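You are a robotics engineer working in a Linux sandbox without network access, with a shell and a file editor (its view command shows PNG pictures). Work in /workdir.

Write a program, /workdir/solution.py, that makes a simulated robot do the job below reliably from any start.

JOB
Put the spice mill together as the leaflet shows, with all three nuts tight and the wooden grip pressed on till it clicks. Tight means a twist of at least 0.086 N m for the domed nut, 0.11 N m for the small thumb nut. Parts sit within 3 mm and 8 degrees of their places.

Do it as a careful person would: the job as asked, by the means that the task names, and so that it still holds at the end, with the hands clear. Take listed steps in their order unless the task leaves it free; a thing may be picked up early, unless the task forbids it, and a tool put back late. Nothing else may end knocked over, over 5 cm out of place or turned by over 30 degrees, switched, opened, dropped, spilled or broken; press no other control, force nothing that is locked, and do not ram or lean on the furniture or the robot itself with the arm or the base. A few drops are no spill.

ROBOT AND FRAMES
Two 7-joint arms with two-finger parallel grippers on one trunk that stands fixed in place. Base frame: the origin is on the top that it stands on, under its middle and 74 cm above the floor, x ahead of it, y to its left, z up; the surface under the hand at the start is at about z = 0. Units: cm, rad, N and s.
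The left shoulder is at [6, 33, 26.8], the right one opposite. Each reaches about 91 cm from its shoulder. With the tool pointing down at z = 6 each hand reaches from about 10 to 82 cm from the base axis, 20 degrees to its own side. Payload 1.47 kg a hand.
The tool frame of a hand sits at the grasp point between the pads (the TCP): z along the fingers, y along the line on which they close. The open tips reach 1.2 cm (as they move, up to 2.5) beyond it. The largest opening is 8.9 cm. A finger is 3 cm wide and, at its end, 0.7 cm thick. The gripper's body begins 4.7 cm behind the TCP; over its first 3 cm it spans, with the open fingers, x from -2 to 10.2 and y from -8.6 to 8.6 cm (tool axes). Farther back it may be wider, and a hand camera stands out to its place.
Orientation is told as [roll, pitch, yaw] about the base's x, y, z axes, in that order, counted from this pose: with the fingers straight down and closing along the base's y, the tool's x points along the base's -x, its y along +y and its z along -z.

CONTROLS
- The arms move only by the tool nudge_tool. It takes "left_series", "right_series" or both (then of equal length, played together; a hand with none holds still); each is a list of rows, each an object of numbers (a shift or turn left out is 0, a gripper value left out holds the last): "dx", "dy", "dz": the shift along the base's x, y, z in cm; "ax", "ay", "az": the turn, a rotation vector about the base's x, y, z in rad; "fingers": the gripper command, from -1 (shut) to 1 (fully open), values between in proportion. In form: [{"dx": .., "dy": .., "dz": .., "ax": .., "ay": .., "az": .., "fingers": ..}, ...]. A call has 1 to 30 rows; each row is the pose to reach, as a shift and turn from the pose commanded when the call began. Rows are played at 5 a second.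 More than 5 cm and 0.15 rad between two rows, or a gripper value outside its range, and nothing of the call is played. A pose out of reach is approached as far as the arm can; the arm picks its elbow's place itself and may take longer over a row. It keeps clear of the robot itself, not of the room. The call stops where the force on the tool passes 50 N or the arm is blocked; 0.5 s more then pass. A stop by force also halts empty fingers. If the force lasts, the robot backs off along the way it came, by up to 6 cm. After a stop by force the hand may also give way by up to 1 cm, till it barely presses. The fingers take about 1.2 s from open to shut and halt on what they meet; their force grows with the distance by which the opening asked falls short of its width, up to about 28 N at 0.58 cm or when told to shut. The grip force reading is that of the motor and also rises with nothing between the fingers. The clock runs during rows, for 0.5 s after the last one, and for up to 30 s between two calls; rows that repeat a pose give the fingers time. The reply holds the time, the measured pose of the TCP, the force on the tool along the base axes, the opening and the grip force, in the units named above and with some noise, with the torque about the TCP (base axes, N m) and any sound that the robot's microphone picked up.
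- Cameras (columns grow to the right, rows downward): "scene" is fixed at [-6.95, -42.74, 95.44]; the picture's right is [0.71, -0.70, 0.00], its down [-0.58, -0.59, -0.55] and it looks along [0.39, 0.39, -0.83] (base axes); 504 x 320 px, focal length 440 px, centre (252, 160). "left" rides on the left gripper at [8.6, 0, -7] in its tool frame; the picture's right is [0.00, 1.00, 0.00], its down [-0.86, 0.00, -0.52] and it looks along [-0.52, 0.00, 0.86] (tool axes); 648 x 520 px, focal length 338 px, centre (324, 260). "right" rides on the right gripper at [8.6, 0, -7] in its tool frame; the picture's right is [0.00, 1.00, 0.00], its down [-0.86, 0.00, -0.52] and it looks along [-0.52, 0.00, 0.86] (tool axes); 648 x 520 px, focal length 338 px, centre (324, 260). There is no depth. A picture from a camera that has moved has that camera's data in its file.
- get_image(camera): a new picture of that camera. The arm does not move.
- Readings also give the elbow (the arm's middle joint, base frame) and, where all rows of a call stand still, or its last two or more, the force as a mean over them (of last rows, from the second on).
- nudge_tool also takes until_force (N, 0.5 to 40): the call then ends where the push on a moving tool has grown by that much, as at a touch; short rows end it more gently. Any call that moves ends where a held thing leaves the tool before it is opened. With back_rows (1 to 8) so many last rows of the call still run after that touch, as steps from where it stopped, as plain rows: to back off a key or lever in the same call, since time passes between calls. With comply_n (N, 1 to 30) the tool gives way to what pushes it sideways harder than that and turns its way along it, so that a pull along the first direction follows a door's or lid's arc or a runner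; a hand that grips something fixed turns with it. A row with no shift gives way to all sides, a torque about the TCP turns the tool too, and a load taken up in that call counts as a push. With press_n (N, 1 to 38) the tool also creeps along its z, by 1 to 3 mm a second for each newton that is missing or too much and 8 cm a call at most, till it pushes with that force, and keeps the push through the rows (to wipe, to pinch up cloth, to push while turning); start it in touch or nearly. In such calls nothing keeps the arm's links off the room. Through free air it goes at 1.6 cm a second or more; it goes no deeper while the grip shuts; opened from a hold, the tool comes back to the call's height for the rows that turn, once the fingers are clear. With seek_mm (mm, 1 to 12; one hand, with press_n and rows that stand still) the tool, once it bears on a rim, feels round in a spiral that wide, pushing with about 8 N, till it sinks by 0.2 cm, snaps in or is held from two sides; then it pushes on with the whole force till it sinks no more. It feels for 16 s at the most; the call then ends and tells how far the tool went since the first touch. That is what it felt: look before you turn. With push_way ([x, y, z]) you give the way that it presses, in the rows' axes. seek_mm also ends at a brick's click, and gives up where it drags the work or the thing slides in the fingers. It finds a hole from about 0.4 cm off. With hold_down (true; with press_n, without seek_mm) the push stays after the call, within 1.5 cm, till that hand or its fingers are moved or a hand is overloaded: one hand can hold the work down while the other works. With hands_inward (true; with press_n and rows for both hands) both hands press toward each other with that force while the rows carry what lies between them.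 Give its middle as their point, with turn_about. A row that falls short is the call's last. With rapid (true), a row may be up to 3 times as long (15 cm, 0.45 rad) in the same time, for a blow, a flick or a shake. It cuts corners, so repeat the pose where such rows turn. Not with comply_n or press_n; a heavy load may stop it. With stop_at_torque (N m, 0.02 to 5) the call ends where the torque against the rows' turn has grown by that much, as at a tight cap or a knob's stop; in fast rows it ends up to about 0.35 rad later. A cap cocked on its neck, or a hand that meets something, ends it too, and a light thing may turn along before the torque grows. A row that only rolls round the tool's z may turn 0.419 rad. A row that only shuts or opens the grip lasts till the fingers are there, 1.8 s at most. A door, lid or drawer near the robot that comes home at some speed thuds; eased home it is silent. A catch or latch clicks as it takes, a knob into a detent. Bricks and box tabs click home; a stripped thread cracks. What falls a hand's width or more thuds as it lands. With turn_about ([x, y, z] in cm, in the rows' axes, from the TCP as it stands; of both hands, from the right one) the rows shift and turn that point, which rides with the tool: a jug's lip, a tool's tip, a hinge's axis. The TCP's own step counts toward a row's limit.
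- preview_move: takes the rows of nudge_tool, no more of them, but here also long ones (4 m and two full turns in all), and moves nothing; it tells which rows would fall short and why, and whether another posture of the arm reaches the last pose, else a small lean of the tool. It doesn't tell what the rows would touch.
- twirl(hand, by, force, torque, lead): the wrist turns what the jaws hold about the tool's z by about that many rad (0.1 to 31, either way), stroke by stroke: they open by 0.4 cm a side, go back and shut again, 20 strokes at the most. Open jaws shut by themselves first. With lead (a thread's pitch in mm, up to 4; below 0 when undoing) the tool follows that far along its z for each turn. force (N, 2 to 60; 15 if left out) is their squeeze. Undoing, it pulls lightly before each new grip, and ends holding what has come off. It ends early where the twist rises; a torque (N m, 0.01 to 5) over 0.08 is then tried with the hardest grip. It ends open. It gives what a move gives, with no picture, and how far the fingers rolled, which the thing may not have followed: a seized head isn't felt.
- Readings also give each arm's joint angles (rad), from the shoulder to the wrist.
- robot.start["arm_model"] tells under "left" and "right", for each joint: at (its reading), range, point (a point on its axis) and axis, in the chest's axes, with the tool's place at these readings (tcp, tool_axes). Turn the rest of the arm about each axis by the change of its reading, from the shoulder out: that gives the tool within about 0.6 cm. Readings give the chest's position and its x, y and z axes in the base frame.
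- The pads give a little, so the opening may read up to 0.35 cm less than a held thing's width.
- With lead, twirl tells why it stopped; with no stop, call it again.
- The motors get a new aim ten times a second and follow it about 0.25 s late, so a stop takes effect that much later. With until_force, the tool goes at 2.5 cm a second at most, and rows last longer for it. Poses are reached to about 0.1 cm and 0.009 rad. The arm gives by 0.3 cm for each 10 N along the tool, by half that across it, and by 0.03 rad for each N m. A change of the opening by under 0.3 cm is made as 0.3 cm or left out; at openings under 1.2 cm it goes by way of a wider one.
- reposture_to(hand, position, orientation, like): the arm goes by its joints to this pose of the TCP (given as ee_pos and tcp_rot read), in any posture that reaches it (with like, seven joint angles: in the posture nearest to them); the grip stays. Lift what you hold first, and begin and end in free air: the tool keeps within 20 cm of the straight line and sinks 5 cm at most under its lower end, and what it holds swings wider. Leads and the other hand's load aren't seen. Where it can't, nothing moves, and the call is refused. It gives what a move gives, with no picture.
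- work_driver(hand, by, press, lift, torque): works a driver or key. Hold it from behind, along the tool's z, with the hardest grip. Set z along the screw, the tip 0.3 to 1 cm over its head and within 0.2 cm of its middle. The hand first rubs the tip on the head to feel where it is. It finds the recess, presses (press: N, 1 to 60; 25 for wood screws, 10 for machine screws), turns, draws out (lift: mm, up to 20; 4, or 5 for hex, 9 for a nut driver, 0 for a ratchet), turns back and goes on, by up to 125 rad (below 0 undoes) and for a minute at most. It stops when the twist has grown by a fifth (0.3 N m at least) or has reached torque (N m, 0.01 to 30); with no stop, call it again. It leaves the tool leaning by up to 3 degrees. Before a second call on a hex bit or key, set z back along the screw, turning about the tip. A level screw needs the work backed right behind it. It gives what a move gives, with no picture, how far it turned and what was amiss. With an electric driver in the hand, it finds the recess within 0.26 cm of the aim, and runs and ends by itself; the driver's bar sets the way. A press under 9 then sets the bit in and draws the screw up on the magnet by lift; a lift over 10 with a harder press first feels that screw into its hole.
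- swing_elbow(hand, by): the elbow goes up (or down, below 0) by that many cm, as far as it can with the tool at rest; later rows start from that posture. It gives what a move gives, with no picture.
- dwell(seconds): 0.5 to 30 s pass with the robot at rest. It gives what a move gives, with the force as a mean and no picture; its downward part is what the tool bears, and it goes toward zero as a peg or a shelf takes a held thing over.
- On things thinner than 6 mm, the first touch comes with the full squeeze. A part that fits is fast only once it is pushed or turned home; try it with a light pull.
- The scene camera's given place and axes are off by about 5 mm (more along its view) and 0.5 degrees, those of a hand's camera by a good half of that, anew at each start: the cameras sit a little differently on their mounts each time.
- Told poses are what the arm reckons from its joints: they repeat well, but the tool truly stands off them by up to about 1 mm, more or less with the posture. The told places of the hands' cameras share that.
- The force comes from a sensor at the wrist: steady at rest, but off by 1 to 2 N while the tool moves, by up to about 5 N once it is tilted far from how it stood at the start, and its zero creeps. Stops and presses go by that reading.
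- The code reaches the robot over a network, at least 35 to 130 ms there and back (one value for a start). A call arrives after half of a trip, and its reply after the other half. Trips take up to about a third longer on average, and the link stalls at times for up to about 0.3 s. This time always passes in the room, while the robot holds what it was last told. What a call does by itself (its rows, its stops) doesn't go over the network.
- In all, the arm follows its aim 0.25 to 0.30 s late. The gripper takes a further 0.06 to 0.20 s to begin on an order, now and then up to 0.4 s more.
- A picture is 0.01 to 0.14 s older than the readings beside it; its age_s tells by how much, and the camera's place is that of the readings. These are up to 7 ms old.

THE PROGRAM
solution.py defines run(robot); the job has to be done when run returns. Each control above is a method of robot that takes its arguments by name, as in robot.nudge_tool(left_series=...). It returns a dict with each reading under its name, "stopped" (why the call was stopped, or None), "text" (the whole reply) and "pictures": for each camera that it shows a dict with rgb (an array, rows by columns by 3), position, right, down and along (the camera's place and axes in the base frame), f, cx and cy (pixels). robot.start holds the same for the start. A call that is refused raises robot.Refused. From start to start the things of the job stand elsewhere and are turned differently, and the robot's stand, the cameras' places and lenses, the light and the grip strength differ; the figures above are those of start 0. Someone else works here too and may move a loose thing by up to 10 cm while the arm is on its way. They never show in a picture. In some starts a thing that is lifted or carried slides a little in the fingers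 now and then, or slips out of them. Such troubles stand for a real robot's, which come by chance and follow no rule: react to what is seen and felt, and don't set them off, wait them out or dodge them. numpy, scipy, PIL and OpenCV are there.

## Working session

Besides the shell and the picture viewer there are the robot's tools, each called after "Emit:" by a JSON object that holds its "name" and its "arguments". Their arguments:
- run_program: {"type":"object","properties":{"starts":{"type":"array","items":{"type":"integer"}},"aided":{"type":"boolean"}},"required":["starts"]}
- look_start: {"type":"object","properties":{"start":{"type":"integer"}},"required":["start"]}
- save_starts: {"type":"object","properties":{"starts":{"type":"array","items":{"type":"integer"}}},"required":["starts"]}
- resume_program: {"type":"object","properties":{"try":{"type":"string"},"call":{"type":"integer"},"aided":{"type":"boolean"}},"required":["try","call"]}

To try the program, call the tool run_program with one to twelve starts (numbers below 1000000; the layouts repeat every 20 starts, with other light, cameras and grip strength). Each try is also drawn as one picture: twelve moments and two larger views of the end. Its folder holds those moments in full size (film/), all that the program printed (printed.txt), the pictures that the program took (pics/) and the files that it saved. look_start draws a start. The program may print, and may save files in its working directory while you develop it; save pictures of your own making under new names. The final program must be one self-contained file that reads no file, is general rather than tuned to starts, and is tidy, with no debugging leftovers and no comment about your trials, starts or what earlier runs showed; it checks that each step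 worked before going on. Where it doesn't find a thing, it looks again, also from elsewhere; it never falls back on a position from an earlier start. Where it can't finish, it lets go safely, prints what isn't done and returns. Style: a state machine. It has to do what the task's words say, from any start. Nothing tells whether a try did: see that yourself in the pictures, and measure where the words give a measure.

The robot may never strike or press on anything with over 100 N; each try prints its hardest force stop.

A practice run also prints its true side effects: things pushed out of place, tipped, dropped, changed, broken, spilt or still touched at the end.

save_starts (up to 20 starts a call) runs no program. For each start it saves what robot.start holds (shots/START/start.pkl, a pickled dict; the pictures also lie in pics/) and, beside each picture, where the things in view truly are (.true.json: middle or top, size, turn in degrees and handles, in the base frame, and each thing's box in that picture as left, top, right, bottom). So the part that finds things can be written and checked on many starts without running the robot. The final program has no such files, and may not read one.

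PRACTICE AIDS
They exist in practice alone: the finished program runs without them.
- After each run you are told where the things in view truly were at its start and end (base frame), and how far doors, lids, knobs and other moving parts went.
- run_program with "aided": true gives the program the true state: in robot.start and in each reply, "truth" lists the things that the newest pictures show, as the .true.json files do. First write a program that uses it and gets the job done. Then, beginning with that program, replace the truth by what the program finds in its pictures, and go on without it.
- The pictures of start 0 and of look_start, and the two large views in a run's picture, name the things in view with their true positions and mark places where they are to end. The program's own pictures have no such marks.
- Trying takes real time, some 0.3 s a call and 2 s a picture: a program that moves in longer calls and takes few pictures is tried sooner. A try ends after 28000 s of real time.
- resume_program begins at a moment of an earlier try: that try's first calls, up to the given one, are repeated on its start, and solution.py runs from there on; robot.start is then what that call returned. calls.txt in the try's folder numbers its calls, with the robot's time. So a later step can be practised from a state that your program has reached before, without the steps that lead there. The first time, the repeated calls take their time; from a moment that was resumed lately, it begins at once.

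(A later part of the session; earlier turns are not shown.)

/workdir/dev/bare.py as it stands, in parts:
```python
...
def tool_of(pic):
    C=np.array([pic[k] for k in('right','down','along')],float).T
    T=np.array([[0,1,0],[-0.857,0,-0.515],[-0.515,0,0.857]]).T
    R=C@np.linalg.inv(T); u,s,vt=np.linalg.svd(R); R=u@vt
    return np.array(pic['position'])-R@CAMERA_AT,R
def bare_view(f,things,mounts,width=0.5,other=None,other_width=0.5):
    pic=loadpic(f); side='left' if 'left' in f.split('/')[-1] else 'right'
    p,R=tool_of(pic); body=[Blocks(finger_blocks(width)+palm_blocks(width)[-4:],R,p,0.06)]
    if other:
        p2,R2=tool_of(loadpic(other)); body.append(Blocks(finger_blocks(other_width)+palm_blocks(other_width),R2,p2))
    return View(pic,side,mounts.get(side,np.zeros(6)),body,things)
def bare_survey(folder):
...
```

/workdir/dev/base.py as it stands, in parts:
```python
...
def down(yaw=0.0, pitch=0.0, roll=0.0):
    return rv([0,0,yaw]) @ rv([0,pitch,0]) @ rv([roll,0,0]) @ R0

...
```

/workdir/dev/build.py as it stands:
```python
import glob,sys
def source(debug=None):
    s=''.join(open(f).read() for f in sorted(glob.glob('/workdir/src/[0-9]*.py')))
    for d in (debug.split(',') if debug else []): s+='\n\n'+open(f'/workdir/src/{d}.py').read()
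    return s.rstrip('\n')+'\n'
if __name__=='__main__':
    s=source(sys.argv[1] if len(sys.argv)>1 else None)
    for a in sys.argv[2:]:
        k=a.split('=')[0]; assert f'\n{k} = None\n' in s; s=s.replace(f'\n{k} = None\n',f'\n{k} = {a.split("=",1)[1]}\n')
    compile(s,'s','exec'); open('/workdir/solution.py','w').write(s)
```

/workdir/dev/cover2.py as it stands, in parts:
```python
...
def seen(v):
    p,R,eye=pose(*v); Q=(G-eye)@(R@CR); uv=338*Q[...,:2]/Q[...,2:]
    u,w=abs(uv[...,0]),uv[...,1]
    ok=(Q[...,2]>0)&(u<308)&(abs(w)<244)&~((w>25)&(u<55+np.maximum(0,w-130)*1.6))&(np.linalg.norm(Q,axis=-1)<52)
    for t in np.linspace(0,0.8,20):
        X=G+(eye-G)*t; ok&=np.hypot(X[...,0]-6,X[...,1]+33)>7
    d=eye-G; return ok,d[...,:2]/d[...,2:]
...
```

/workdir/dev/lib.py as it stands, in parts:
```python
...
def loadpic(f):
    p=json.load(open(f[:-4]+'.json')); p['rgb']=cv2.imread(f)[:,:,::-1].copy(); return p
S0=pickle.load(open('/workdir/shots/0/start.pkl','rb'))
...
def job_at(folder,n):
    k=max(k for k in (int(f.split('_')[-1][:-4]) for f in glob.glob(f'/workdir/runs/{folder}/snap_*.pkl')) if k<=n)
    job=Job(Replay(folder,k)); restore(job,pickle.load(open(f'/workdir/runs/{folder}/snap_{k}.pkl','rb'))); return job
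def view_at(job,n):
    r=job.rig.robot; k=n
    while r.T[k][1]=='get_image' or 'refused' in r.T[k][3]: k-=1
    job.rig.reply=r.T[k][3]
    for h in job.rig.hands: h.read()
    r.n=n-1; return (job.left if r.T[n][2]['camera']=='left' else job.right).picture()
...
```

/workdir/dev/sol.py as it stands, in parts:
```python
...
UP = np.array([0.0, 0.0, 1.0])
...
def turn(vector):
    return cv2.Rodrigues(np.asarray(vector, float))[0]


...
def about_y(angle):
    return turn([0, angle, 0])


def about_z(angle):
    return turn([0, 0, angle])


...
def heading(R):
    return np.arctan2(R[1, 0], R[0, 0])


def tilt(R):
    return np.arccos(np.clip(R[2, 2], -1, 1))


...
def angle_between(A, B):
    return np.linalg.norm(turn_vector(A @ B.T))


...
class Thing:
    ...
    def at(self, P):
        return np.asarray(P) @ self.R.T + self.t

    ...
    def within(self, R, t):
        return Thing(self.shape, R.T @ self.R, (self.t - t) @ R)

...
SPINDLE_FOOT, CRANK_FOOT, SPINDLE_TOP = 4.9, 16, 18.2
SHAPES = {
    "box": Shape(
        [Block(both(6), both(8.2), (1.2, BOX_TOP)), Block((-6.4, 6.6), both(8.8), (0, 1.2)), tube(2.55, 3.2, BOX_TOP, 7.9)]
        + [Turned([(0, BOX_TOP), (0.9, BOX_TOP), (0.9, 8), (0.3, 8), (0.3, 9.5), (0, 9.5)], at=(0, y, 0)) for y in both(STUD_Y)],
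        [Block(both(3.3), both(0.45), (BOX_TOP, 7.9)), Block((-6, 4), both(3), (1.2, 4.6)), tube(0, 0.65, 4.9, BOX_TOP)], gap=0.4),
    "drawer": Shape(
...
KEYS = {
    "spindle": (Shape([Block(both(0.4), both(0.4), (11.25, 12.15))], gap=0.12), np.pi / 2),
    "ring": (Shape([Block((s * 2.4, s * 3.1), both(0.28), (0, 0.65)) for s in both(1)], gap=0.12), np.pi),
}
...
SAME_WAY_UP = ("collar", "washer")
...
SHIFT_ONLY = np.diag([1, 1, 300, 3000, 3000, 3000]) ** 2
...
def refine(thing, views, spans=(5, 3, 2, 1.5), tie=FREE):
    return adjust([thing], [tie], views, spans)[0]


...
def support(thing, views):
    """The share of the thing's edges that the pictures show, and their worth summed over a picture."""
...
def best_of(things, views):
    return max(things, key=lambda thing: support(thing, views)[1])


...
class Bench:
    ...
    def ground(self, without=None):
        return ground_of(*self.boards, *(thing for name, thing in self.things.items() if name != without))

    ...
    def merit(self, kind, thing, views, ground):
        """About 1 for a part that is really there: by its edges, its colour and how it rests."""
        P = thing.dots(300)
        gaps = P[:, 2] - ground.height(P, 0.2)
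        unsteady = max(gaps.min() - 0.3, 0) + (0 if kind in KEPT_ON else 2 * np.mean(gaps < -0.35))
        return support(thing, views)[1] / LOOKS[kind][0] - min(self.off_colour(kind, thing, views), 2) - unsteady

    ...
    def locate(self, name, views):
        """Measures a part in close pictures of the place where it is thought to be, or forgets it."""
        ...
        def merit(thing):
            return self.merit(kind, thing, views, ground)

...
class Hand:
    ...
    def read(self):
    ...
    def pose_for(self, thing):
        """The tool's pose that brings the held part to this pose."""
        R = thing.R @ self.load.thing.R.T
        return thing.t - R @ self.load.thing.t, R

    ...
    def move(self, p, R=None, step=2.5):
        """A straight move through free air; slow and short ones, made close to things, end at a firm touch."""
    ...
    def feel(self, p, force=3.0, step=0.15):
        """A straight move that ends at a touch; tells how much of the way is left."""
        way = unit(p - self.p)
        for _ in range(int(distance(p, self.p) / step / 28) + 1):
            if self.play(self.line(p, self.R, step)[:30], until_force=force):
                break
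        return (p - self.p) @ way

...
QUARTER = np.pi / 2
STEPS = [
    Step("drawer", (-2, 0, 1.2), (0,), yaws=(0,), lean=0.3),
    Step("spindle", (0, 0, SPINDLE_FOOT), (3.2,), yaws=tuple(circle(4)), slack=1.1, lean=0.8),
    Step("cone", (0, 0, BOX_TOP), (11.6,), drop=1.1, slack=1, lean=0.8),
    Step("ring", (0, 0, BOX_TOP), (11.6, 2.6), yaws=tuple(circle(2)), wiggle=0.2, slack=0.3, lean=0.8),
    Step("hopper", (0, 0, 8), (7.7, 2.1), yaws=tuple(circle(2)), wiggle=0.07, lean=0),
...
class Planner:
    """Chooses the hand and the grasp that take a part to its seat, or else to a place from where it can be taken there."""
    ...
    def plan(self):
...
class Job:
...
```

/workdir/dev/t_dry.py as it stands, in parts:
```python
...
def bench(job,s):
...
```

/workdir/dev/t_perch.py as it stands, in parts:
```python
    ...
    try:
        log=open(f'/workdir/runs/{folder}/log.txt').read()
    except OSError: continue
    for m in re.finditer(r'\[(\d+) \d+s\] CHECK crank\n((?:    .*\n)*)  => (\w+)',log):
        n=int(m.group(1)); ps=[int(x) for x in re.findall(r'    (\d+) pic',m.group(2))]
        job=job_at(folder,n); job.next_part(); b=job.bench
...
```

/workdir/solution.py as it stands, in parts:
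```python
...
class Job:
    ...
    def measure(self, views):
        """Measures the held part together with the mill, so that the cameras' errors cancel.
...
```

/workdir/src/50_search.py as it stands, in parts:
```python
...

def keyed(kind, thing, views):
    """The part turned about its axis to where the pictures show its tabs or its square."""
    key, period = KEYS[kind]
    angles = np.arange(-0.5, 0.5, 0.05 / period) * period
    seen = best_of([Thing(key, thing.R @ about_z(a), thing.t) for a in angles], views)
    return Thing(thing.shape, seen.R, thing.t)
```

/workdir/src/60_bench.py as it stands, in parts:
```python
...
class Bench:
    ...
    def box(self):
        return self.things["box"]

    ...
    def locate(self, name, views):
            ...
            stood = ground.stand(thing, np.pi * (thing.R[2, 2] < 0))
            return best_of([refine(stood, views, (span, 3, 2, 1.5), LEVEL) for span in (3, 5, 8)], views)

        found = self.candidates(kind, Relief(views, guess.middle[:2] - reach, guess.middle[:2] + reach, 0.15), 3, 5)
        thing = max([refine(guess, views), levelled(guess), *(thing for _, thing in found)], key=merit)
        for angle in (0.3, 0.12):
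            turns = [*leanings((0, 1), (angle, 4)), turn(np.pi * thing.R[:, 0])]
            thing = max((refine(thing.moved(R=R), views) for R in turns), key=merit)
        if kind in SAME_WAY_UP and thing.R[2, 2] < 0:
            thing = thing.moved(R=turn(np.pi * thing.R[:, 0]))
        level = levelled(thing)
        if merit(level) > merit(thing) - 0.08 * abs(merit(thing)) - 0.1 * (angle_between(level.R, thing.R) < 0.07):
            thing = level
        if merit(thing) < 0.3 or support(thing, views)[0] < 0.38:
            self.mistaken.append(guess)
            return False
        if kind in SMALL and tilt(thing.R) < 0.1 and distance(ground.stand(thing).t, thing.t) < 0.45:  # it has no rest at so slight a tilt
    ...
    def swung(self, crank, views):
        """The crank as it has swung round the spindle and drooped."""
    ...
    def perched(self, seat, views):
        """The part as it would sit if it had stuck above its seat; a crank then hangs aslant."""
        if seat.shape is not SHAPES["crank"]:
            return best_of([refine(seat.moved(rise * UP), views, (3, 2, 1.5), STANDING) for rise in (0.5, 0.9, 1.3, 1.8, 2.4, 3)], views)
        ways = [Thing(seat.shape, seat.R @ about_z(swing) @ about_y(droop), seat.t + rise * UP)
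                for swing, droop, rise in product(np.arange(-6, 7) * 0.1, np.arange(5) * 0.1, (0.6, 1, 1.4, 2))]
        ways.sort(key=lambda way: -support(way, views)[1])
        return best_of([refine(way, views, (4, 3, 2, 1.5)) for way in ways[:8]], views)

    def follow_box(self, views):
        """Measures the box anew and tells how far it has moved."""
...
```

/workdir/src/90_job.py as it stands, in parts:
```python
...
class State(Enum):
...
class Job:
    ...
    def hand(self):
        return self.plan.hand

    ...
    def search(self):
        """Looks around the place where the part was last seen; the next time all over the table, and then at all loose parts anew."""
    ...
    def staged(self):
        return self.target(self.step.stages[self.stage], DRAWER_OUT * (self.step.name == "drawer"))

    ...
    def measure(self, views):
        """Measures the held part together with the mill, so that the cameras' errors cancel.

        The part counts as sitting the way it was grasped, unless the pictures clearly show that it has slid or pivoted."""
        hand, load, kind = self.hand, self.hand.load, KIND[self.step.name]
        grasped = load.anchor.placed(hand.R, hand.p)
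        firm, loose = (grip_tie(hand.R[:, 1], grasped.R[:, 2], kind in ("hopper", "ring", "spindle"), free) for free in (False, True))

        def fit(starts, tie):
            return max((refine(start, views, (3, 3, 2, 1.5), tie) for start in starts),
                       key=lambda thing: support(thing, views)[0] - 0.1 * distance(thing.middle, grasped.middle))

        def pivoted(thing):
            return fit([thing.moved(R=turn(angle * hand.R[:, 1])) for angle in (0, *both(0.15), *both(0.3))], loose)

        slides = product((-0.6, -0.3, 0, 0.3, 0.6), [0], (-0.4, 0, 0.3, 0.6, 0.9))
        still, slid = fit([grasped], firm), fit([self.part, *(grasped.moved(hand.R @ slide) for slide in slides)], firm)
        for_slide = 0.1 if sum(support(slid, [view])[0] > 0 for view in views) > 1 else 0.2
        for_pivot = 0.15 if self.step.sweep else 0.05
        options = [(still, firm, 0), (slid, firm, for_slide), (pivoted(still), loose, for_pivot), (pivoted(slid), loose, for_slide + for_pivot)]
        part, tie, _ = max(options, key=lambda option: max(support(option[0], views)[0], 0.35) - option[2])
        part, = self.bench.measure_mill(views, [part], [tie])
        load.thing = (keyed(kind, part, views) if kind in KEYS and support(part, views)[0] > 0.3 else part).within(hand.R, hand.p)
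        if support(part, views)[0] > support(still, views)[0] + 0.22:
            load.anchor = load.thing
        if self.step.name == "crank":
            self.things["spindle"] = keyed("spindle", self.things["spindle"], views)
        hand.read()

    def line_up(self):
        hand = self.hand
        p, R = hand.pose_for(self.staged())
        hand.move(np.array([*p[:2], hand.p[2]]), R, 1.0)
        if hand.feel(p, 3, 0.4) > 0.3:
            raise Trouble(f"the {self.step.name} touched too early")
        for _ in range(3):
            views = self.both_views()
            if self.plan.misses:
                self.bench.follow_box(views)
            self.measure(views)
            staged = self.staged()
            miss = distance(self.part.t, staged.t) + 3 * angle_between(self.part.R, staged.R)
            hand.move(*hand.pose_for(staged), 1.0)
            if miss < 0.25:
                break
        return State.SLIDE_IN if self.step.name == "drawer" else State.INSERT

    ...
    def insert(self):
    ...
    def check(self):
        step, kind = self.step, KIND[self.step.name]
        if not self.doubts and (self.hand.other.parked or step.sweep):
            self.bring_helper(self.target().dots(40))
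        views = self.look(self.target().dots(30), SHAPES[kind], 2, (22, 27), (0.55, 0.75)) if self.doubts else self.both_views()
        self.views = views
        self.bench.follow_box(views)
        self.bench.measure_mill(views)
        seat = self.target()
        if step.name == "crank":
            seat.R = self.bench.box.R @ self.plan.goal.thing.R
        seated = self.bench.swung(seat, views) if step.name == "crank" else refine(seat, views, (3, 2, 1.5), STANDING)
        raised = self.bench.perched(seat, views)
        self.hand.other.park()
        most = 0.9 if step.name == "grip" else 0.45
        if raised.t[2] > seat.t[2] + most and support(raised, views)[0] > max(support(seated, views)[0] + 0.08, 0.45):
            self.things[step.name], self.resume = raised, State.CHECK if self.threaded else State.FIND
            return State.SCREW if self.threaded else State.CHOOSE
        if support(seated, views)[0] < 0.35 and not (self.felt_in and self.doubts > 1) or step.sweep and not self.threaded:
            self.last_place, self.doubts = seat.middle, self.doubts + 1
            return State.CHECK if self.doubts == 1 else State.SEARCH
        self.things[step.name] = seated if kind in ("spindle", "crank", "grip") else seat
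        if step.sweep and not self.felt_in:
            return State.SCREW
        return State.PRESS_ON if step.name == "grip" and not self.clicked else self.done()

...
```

View /tmp/o.png

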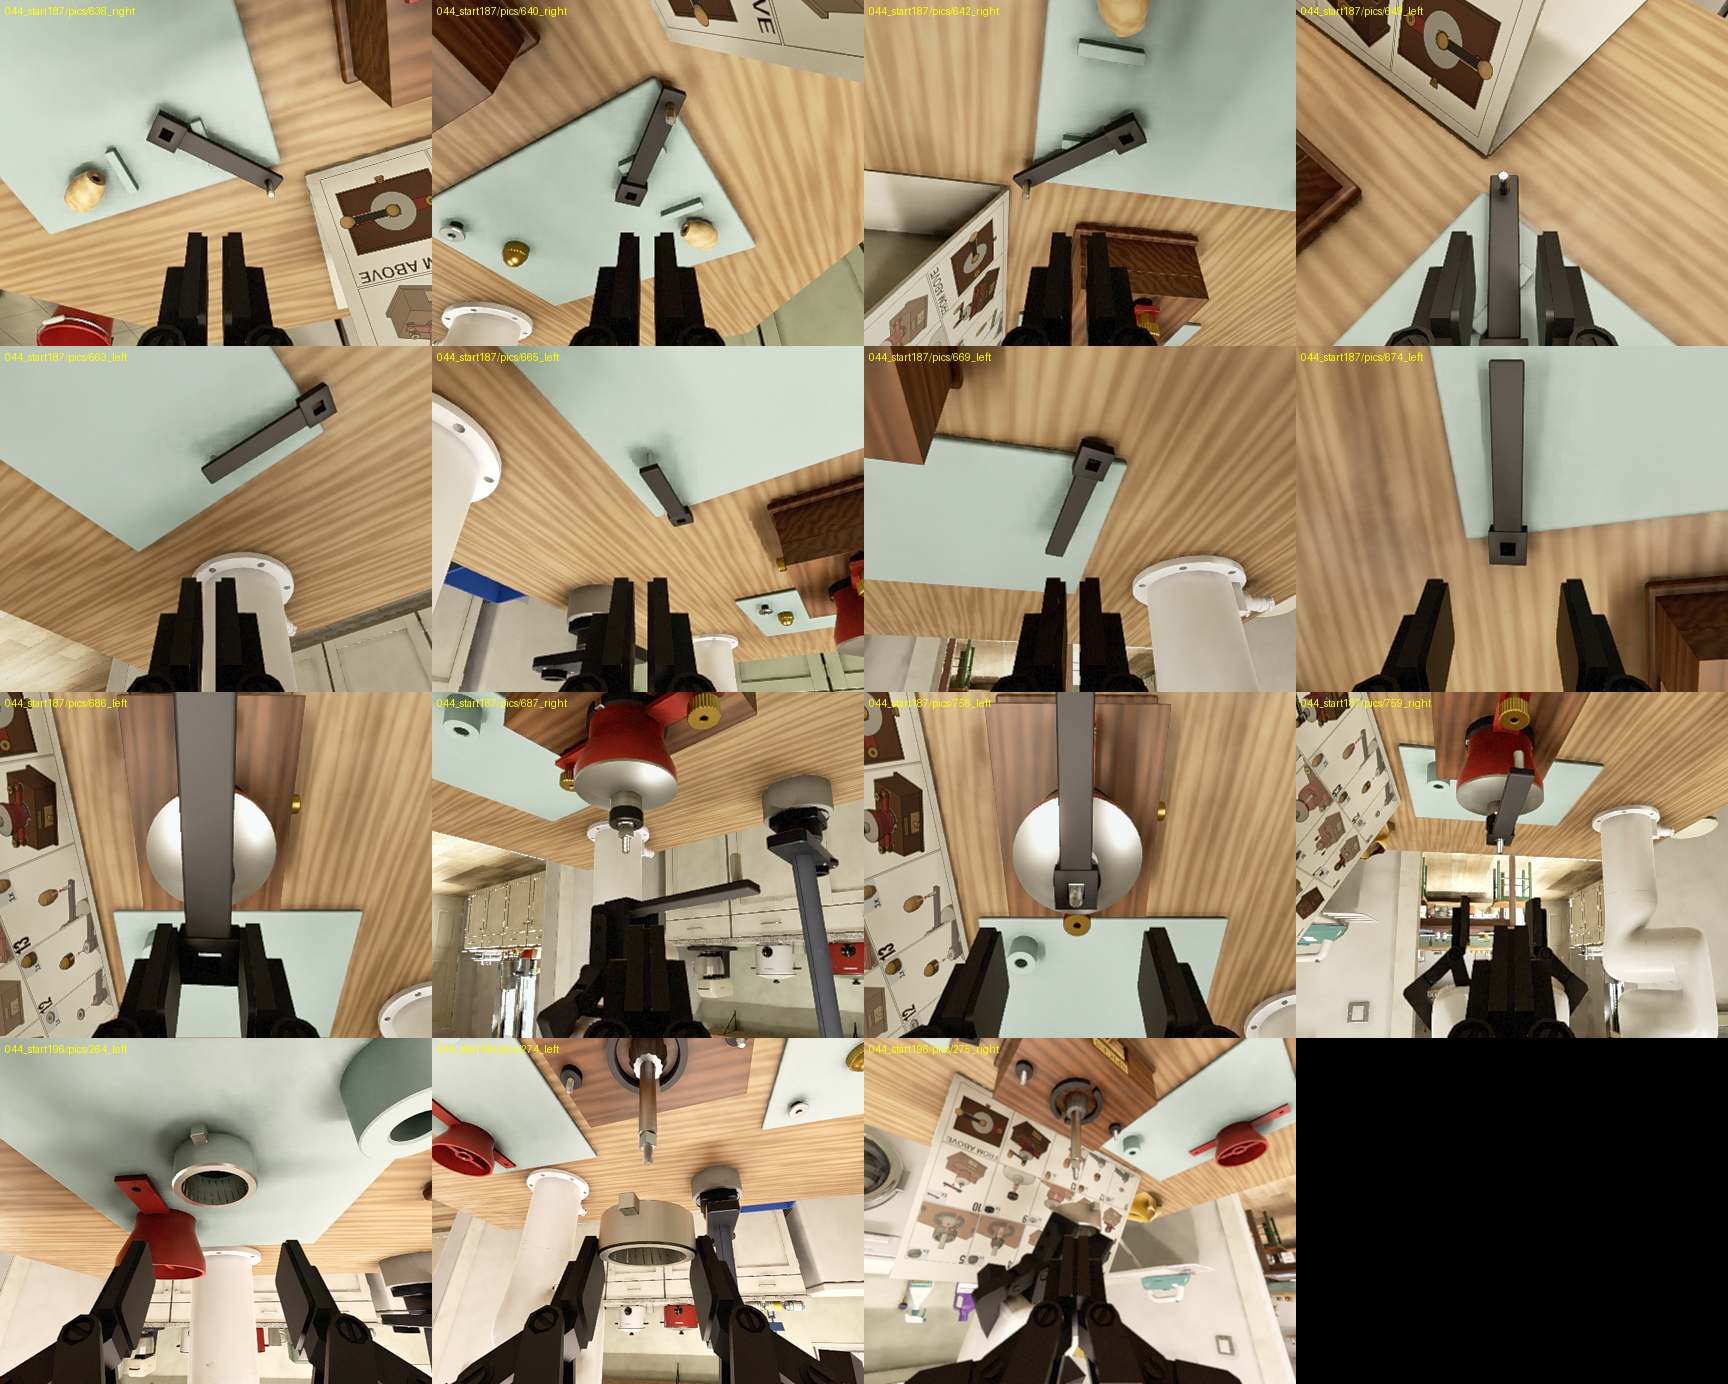

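```bash
cd /workdir/dev; export OMP_NUM_THREADS=1 OPENBLAS_NUM_THREADS=1; cat > c187.py <<'E'
from bare import *
import os
D='/workdir/runs/044_start187/pics/'
b,m=bare_survey('044_start187')
for n in ('drawer','spindle','cone','ring','hopper','cover','collar','left thumb nut','right thumb nut'): b.things.pop(n,None)
def show(tag,th,views): print(tag,th.t,'tilt %.0f yaw %.0f'%(np.degrees(tilt(th.R)),np.degrees(heading(th.R))),np.array(support(th,views)),'merit %.2f'%b.merit('crank',th,views,b.ground('crank')))
def over(th):
    R=turn(np.pi*th.R[:,0])@th.R; return Thing(th.shape,R,th.at([0,0,0.52]))
for names in (['638_right','640_right','642_right'],['663_left','665_left'],['663_left','665_left','669_left']):
    views=[bare_view(D+n+'.png',b.things,m) for n in names]
    if names[0][:3]=='663':
        p,_=tool_of(loadpic(D+'674_left.png')); b.things['crank']=Thing(SHAPES['crank'],about_z(0),[p[0]-4,p[1]+3,0.8])
    print(b.locate('crank',views)); th=b.things.get('crank')
    if th: show('located',th,views); show('  over',refine(over(th),views),views)
    if th and names[0][:3]=='638':
        class Rb: start=S0; Refused=Exception
        job=Job(Rb()); job.bench.things.update(b.things); job.bench.boards=b.boards
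        p=Planner(job.rig,STEPS[9],[]).plan(); print(p.to_seat,p.pinch,p.goal.thing.t,np.degrees(tilt(p.goal.thing.R)),p.goal.drop)
E
timeout 100 python c187.py; python - <<'E'
from bare import *
D='/workdir/runs/044_start196/pics/'
views=[bare_view(D+'274_left.png',{},{},4.8,D+'275_right.png',0),bare_view(D+'275_right.png',{},{},0,D+'274_left.png',4.8)]
p,R=tool_of(loadpic(D+'274_left.png'))
ring=best_of([refine(Thing(SHAPES['ring'],np.eye(3),[32+dx,7+dy,z]),views,(5,3,2,1.5),SHIFT_ONLY) for z in (21.3,21.8,22.3) for dx in (-.4,0,.4) for dy in (-.3,.3)],views); print(ring.t,support(ring,views))
print([(round(a,2),round(support(Thing(KEYS['ring'][0],about_z(a),ring.t),views)[1],2)) for a in np.arange(-1.55,1.6,0.1)])
E
```

```text
['005_left.png', '007_left.png', '009_left.png', '012_left.png', '014_left.png', '017_left.png', '023_right.png', '026_right.png', '028_right.png', '030_right.png', '033_right.png', '035_right.png'] True
True
located [ 40.29 -18.5    1.57] tilt 1 yaw 41 [ 0.79 16.37] merit 1.09
  over [ 40.34 -18.49   2.1 ] tilt 179 yaw 41 [ 0.69 11.74] merit 0.78
True Pinch(band=Band(width=2.2, bottom=0, top=1, sides=(0, 3.141592653589793), x=0.0, cost=0.0, play=0.45), lean=np.float64(0.0), aside=0, depth=0.25, cost=np.float64(0.3032539682539683)) [ 0.  0. 16.] 0.0 0
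True
located [21.   15.24  0.82] tilt 15 yaw 81 [ 0.74 12.28] merit 0.82
  over [21.14 15.02  1.74] tilt 166 yaw 81 [ 0.81 12.9 ] merit 0.86
True
located [21.06 15.25  0.85] tilt 13 yaw 81 [ 0.73 13.  ] merit 0.87
  over [21.11 15.05  1.8 ] tilt 170 yaw 81 [ 0.82 14.13] merit 0.94
[32.1   7.18 21.8 ] (np.float64(0.6104654741421085), np.float64(4.489280393437401))
[(np.float64(-1.55), np.float64(-0.29)), (np.float64(-1.45), np.float64(-0.4)), (np.float64(-1.35), np.float64(-0.68)), (np.float64(-1.25), np.float64(-0.49)), (np.float64(-1.15), np.float64(-0.69)), (np.float64(-1.05), np.float64(-0.72)), (np.float64(-0.95), np.float64(-0.78)), (np.float64(-0.85), np.float64(-0.62)), (np.float64(-0.75), np.float64(-0.64)), (np.float64(-0.65), np.float64(-0.61)), (np.float64(-0.55), np.float64(-0.62)), (np.float64(-0.45), np.float64(-0.58)), (np.float64(-0.35), np.float64(-0.65)), (np.float64(-0.25), np.float64(-0.62)), (np.float64(-0.15), np.float64(-0.49)), (np.float64(-0.05), np.float64(-0.44)), (np.float64(0.05), np.float64(-0.0)), (np.float64(0.15), np.float64(0.03)), (np.float64(0.25), np.float64(-0.48)), (np.float64(0.35), np.float64(-0.44)), (np.float64(0.45), np.float64(-0.55)), (np.float64(0.55), np.float64(-0.73)), (np.float64(0.65), np.float64(-0.78)), (np.float64(0.75), np.float64(-0.84)), (np.float64(0.85), np.float64(-0.94)), (np.float64(0.95), np.float64(-0.9)), (np.float64(1.05), np.float64(-0.86)), (np.float64(1.15), np.float64(-0.56)), (np.float64(1.25), np.float64(-0.52)), (np.float64(1.35), np.float64(-0.31)), (np.float64(1.45), np.float64(0.08)), (np.float64(1.55), np.float64(-0.14))]
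```

```bash
cd /workdir; export OMP_NUM_THREADS=1 OPENBLAS_NUM_THREADS=1; python - <<'E'
import sys; sys.path.insert(0,'dev'); from ed import *
sub('50_search.py',[('''def keyed(kind, thing, views):
    """The part turned about its axis to where the pictures show its tabs or its square."""''','''def flipped(crank):
    """The crank with its arm in the same place, but the other way up."""
    return Thing(crank.shape, turn(np.pi * crank.R[:, 0]) @ crank.R, crank.at([0, 0, 0.52]))


def keyed(kind, thing, views, trust=0.0):
    """The part turned about its axis to where the pictures show its tabs or its square; trust holds it to its present angle."""'''),
('''    seen = best_of([Thing(key, thing.R @ about_z(a), thing.t) for a in angles], views)
    return Thing(thing.shape, seen.R, thing.t)''','''    angle = max(angles, key=lambda a: support(Thing(key, thing.R @ about_z(a), thing.t), views)[1] - trust * max(abs(a) - 0.3, 0))
    return Thing(thing.shape, thing.R @ about_z(angle), thing.t)''')])
sub('60_bench.py',[('''        if kind in SAME_WAY_UP and thing.R[2, 2] < 0:''','''        if kind == "crank":
            thing = max(thing, refine(flipped(thing), views), key=merit)
        if kind in SAME_WAY_UP and thing.R[2, 2] < 0:'''),
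('''        """The part as it would sit if it had stuck above its seat; a crank then hangs aslant."""''','''        """The part as it would sit if it had stuck above its seat; a crank then hangs aslant, or sits upside down."""'''),
('''        return best_of([refine(way, views, (4, 3, 2, 1.5)) for way in ways[:8]], views)''','''        ways[8:] = [flipped(Thing(seat.shape, seat.R @ about_y(droop), seat.t + 0.48 * UP)) for droop in (0, 0.08)]
        return best_of([refine(way, views, (4, 3, 2, 1.5)) for way in ways], views)''')])
sub('90_job.py',[('''        load.thing = (keyed(kind, part, views) if kind in KEYS and support(part, views)[0] > 0.3 else part).within(hand.R, hand.p)
''','''        turned = keyed(kind, part, views, 0.5 * (kind == "ring")) if kind in KEYS and support(part, views)[0] > 0.3 else part
        load.thing = turned.within(hand.R, hand.p)
'''),
('''        p, R = hand.pose_for(self.staged())
        hand.move(np.array([*p[:2], hand.p[2]]), R, 1.0)
        if hand.feel(p, 3, 0.4) > 0.3:''','''        p, R = hand.pose_for(self.staged())
        if angle_between(R, hand.R) > 1 and self.visits[State.CARRY] < 4:  # the other hand has to make way for such a turn
            return State.CARRY
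        hand.move(np.array([*p[:2], hand.p[2]]), R, 1.0)
        if hand.feel(p, 3, 0.4) > 0.3:''')])
E
cd dev; sed -i "s/^    for m in re.finditer(r'\\\\\[(\\\\d+) \\\\d+s\\\\\] CHOOSE washer.*/    for m in ():/" t_perch.py; grep -n "for m in" t_perch.py | cut -c1-60
ls -d ../runs/038_* | xargs -n1 basename | timeout 100 xargs python t_perch.py 2>&1 | cut -c1-170
cat > t_c.py <<'E'
exec(open('c187.py').read().split("for names in")[0])
views=[bare_view(D+n+'.png',b.things,m) for n in ['663_left','665_left','669_left']]
p,_=tool_of(loadpic(D+'674_left.png')); b.things['crank']=Thing(SHAPES['crank'],about_z(0),[p[0]-4,p[1]+3,0.8])
print(b.locate('crank',views)); show('located',b.things['crank'],views)
class Rb: start=S0; Refused=Exception
job=Job(Rb()); job.bench.things.update(b.things); job.bench.boards=b.boards
t0=time.time(); p=Planner(job.rig,STEPS[9],[]).plan(); print(p.to_seat,p.pinch,p.goal.thing.t,np.degrees(tilt(p.goal.thing.R)),p.goal.drop,time.time()-t0)
views=[bare_view(D+'758_left.png',b.things,m,4.4,D+'759_right.png',0),bare_view(D+'759_right.png',b.things,m,0,D+'758_left.png',4.4)]
b.things.pop('crank'); b.follow_box(views); seat=Thing(SHAPES['crank'],b.box.R@about_z(-QUARTER),b.box.t+CRANK_FOOT*UP)
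for n,th in (('seated',b.swung(seat,views)),('perched',b.perched(seat,views))): print(n,th.t,np.degrees(tilt(th.R)),support(th,views))
E
timeout 100 python t_c.py
```

```text
7:    for m in re.finditer(r'\[(\d+) \d+s\] CHECK crank\n((?
17:    for m in ():
038_start152 676 NEXT_PART seated 0.71 perched 0.70 dz 0.13  cpu 1.4
038_start153 598 NEXT_PART seated 0.76 perched 0.65 dz 0.37  cpu 1.4
038_start154 586 NEXT_PART seated 0.78 perched 0.70 dz 0.32  cpu 1.4
038_start156 666 NEXT_PART seated 0.66 perched 0.52 dz 0.40  cpu 1.3
038_start158 700 NEXT_PART seated 0.71 perched 0.67 dz 0.31  cpu 1.4
038_start159 603 NEXT_PART seated 0.74 perched 0.73 dz 0.17  cpu 1.3
038_start160 560 NEXT_PART seated 0.79 perched 0.78 dz 0.18  cpu 1.4
038_start161 570 NEXT_PART seated 0.76 perched 0.77 dz 0.17  cpu 1.4
038_start162 544 NEXT_PART seated 0.77 perched 0.75 dz 0.17  cpu 1.4
038_start166 565 NEXT_PART seated 0.73 perched 0.65 dz 0.34  cpu 1.4
['005_left.png', '007_left.png', '009_left.png', '012_left.png', '014_left.png', '017_left.png', '023_right.png', '026_right.png', '028_right.png', '030_right.png', '033_right.png', '035_right.png'] True
True
located [21.11 15.05  1.8 ] tilt 170 yaw 81 [ 0.82 14.13] merit 0.94
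False Pinch(band=Band(width=1.6, bottom=0, top=0.52, sides=(0, 3.141592653589793), x=6.4, cost=1.5, play=0.45), lean=np.float64(-2.1598449493429825), aside=0, depth=0.6, cost=np.float64(1.5)) [21.16 25.    1.78] 63.02535746439056 0 1.1483821868896484
seated [35.27  2.87 16.05] 0.45163170977027717 (np.float64(0.6114895292640934), np.float64(7.541896331522755))
perched [35.27  2.78 17.  ] 174.3364529192472 (np.float64(0.6785756019146792), np.float64(8.611796969611868))
```

```bash
cd /workdir; export OMP_NUM_THREADS=1 OPENBLAS_NUM_THREADS=1; python - <<'E'
import sys; sys.path.insert(0,'dev'); from ed import *
sub('90_job.py',[('''        most = 0.9 if step.name == "grip" else 0.45
''','''        most, lead = 0.9 if step.name == "grip" else 0.45, 0.04 if step.name == "crank" else 0.08
'''),('max(support(seated, views)[0] + 0.08, 0.45)','max(support(seated, views)[0] + lead, 0.45)')])
E
cd dev; timeout 100 python - <<'E'
from lib import *
import re
folder='038_start162'; log=open(f'/workdir/runs/{folder}/log.txt').read()
for name in ('spindle','ring','crank'):
    n=int(re.search(r'\[(\d+) \d+s\] FIND '+name,log).group(1)); job=job_at(folder,n); st=State.NEXT_PART; seq=[]
    try:
        while len(seq)<14 and st is not State.FINISH:
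            st=getattr(job,st.name.lower())(); seq.append(st.name)
            if st is State.NEXT_PART: break
    except (EOFError,Trouble) as e: seq.append(repr(e))
    print(name,seq,flush=True)
E
cd ..; python dev/build.py; python -m pyflakes solution.py 2>&1 | head -5; diff old/solution044.py solution.py | grep -c '^[<>]'; grep -c "pickle\|truth" solution.py; cp solution.py old/solution045.py; cp -r src old/src045
```

```text
spindle ['FIND', 'CHOOSE', 'GRASP', 'CARRY', "EOFError('diverged at 93')"]
ring ['FIND', 'CHOOSE', 'GRASP', 'CARRY', "EOFError('diverged at 172')"]
crank ['FIND', 'CHOOSE', 'GRASP', 'CARRY', "EOFError('diverged at 523')"]
python3.13: No module named pyflakes
29
0
```

```bash
cd /workdir/dev; export OMP_NUM_THREADS=1 OPENBLAS_NUM_THREADS=1; timeout 100 python - <<'E'
from lib import *
import re
folder='038_start162'; log=open(f'/workdir/runs/{folder}/log.txt').read()
for name in ('spindle','ring','crank'):
    n=int(re.search(r'\[(\d+) \d+s\] FIND '+name,log).group(1)); job=job_at(folder,n); st=State.NEXT_PART; seq=[]
    while st is not State.CARRY: st=getattr(job,st.name.lower())()
    m=re.search(r'\[(\d+) \d+s\] CARRY '+name+r'\n((?:    .*\n)*)',log); ps=[int(x) for x in re.findall(r'    (\d+) pic',m.group(2))]
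    job.stage=0; views=[view_at(job,k) for k in ps]; job.bench.follow_box(views); job.measure(views); st=State.GAUGE if name=='spindle' else State.LINE_UP
    try:
        while st is not State.NEXT_PART and len(seq)<10:
            st=getattr(job,st.name.lower())(); seq.append(st.name)
    except (EOFError,Trouble) as e: seq.append(repr(e))
    print(name,seq,flush=True)
E
cd ..; cmp solution.py old/solution045.py
```

```text
spindle ['LINE_UP', 'CARRY', "EOFError('diverged at 104')"]
ring ['INSERT', 'LINE_UP', 'INSERT', 'RELEASE', 'CHECK', 'NEXT_PART']
crank ['CARRY', "EOFError('diverged at 528')"]
```

```bash
cd /workdir; python - <<'E'
import re,glob,numpy as np
from collections import defaultdict
out=defaultdict(list)
for f in sorted(glob.glob('runs/03[678]_*/log.txt')):
    L=open(f).read().split('\n'); last={}
    for i,l in enumerate(L):
        m=re.match(r'\[\d+ \d+s\] LINE_UP (.*)',l)
        if m:
            k=re.match(r'    \d+ (\w) .* r \S+,\S+,(\S+) w',L[i+1])
            if k and k.group(1) in last: out[m.group(1)].append(round(abs((float(k.group(2))-last[k.group(1)]+np.pi)%(2*np.pi)-np.pi),2))
        k=re.match(r'    \d+ (\w) .* r \S+,\S+,(\S+) w',l)
        if k: last[k.group(1)]=float(k.group(2))
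for n,v in out.items(): print(n,len(v),sorted(v)[-6:])
E
grep -A14 "CARRY spindle" runs/038_start162/log.txt | cut -c1-110
```

```text
ring 27 [0.04, 0.04, 0.05, 0.05, 0.05, 0.18]
hopper 26 [0.01, 0.01, 0.02, 0.02, 0.03, 0.04]
drawer 13 [0.01, 0.01, 0.01, 0.01, 0.01, 0.02]
spindle 12 [0.0, 0.01, 0.01, 0.01, 0.01, 0.01]
cone 12 [0.0, 0.0, 0.01, 0.01, 0.01, 0.01]
right thumb nut 11 [0.0, 0.0, 0.0, 0.0, 0.01, 0.01]
left thumb nut 11 [0.0, 0.0, 0.0, 0.01, 0.01, 0.01]
cover 11 [0.0, 0.0, 0.0, 0.01, 0.01, 0.01]
collar 11 [0.0, 0.0, 0.0, 0.0, 0.0, 0.01]
crank 13 [0.11, 0.14, 0.16, 0.33, 0.36, 0.47]
washer 10 [0.0, 0.01, 0.01, 0.01, 0.01, 0.01]
domed nut 11 [0.0, 0.01, 0.01, 0.01, 0.01, 0.01]
grip 10 [0.02, 0.03, 0.03, 0.03, 0.03, 0.07]
[91 179s] CARRY spindle
    92 l 8  p 41.55,29.28,28.00 r 0.01,0.00,-1.33 w 1.20 F -0.2,0.0,-1.3 Tz 0.000
    93 l reposture_to  p 35.28,10.13,28.01 r 0.00,0.00,1.77 w 1.20 F -0.1,0.0,-1.3 Tz -0.010
    94 l 5  p 35.21,10.14,22.12 r 0.00,0.00,1.77 w 1.20 F 0.1,-0.2,-1.1 Tz 0.000
    95 r 2  p 20.02,-55.01,31.99 r 0.00,0.00,2.15 w 0.00 F 0.3,0.0,0.2 Tz 0.000
    96 r reposture_to  p 39.55,-32.92,28.84 r 0.21,-0.07,-1.75 w 0.00 F 0.2,-0.1,-0.1 Tz 0.000
    97 r reposture_to  p 25.02,1.57,26.31 r 0.00,-0.43,0.70 w 0.00 F 0.4,0.0,0.3 Tz 0.020
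    98 pic left
    99 pic right
  => GAUGE cpu 1.7 spindle at [35.18 10.25 18.12] tilt 0 yaw 180
[99 193s] GAUGE spindle
    100 l 4 until_force=20 p 34.30,11.30,22.17 r 0.00,0.00,1.72 w 1.20 F -0.2,0.0,-1.4 Tz 0.000
    101 l 30 until_force=2.5 p 34.22,11.23,18.61 r 0.00,0.00,1.72 w 1.20 F -0.3,-0.1,-1.3 Tz 0.000
    102 l 18 until_force=2.5 p 34.23,11.21,17.87 r 0.00,0.00,1.72 w 1.20 F -0.3,0.1,-0.2 Tz -0.010 STOP stoppe
    103 l 3  p 34.22,11.24,19.82 r 0.00,0.00,1.72 w 1.20 F 0.0,-0.1,-1.5 Tz -0.010
```

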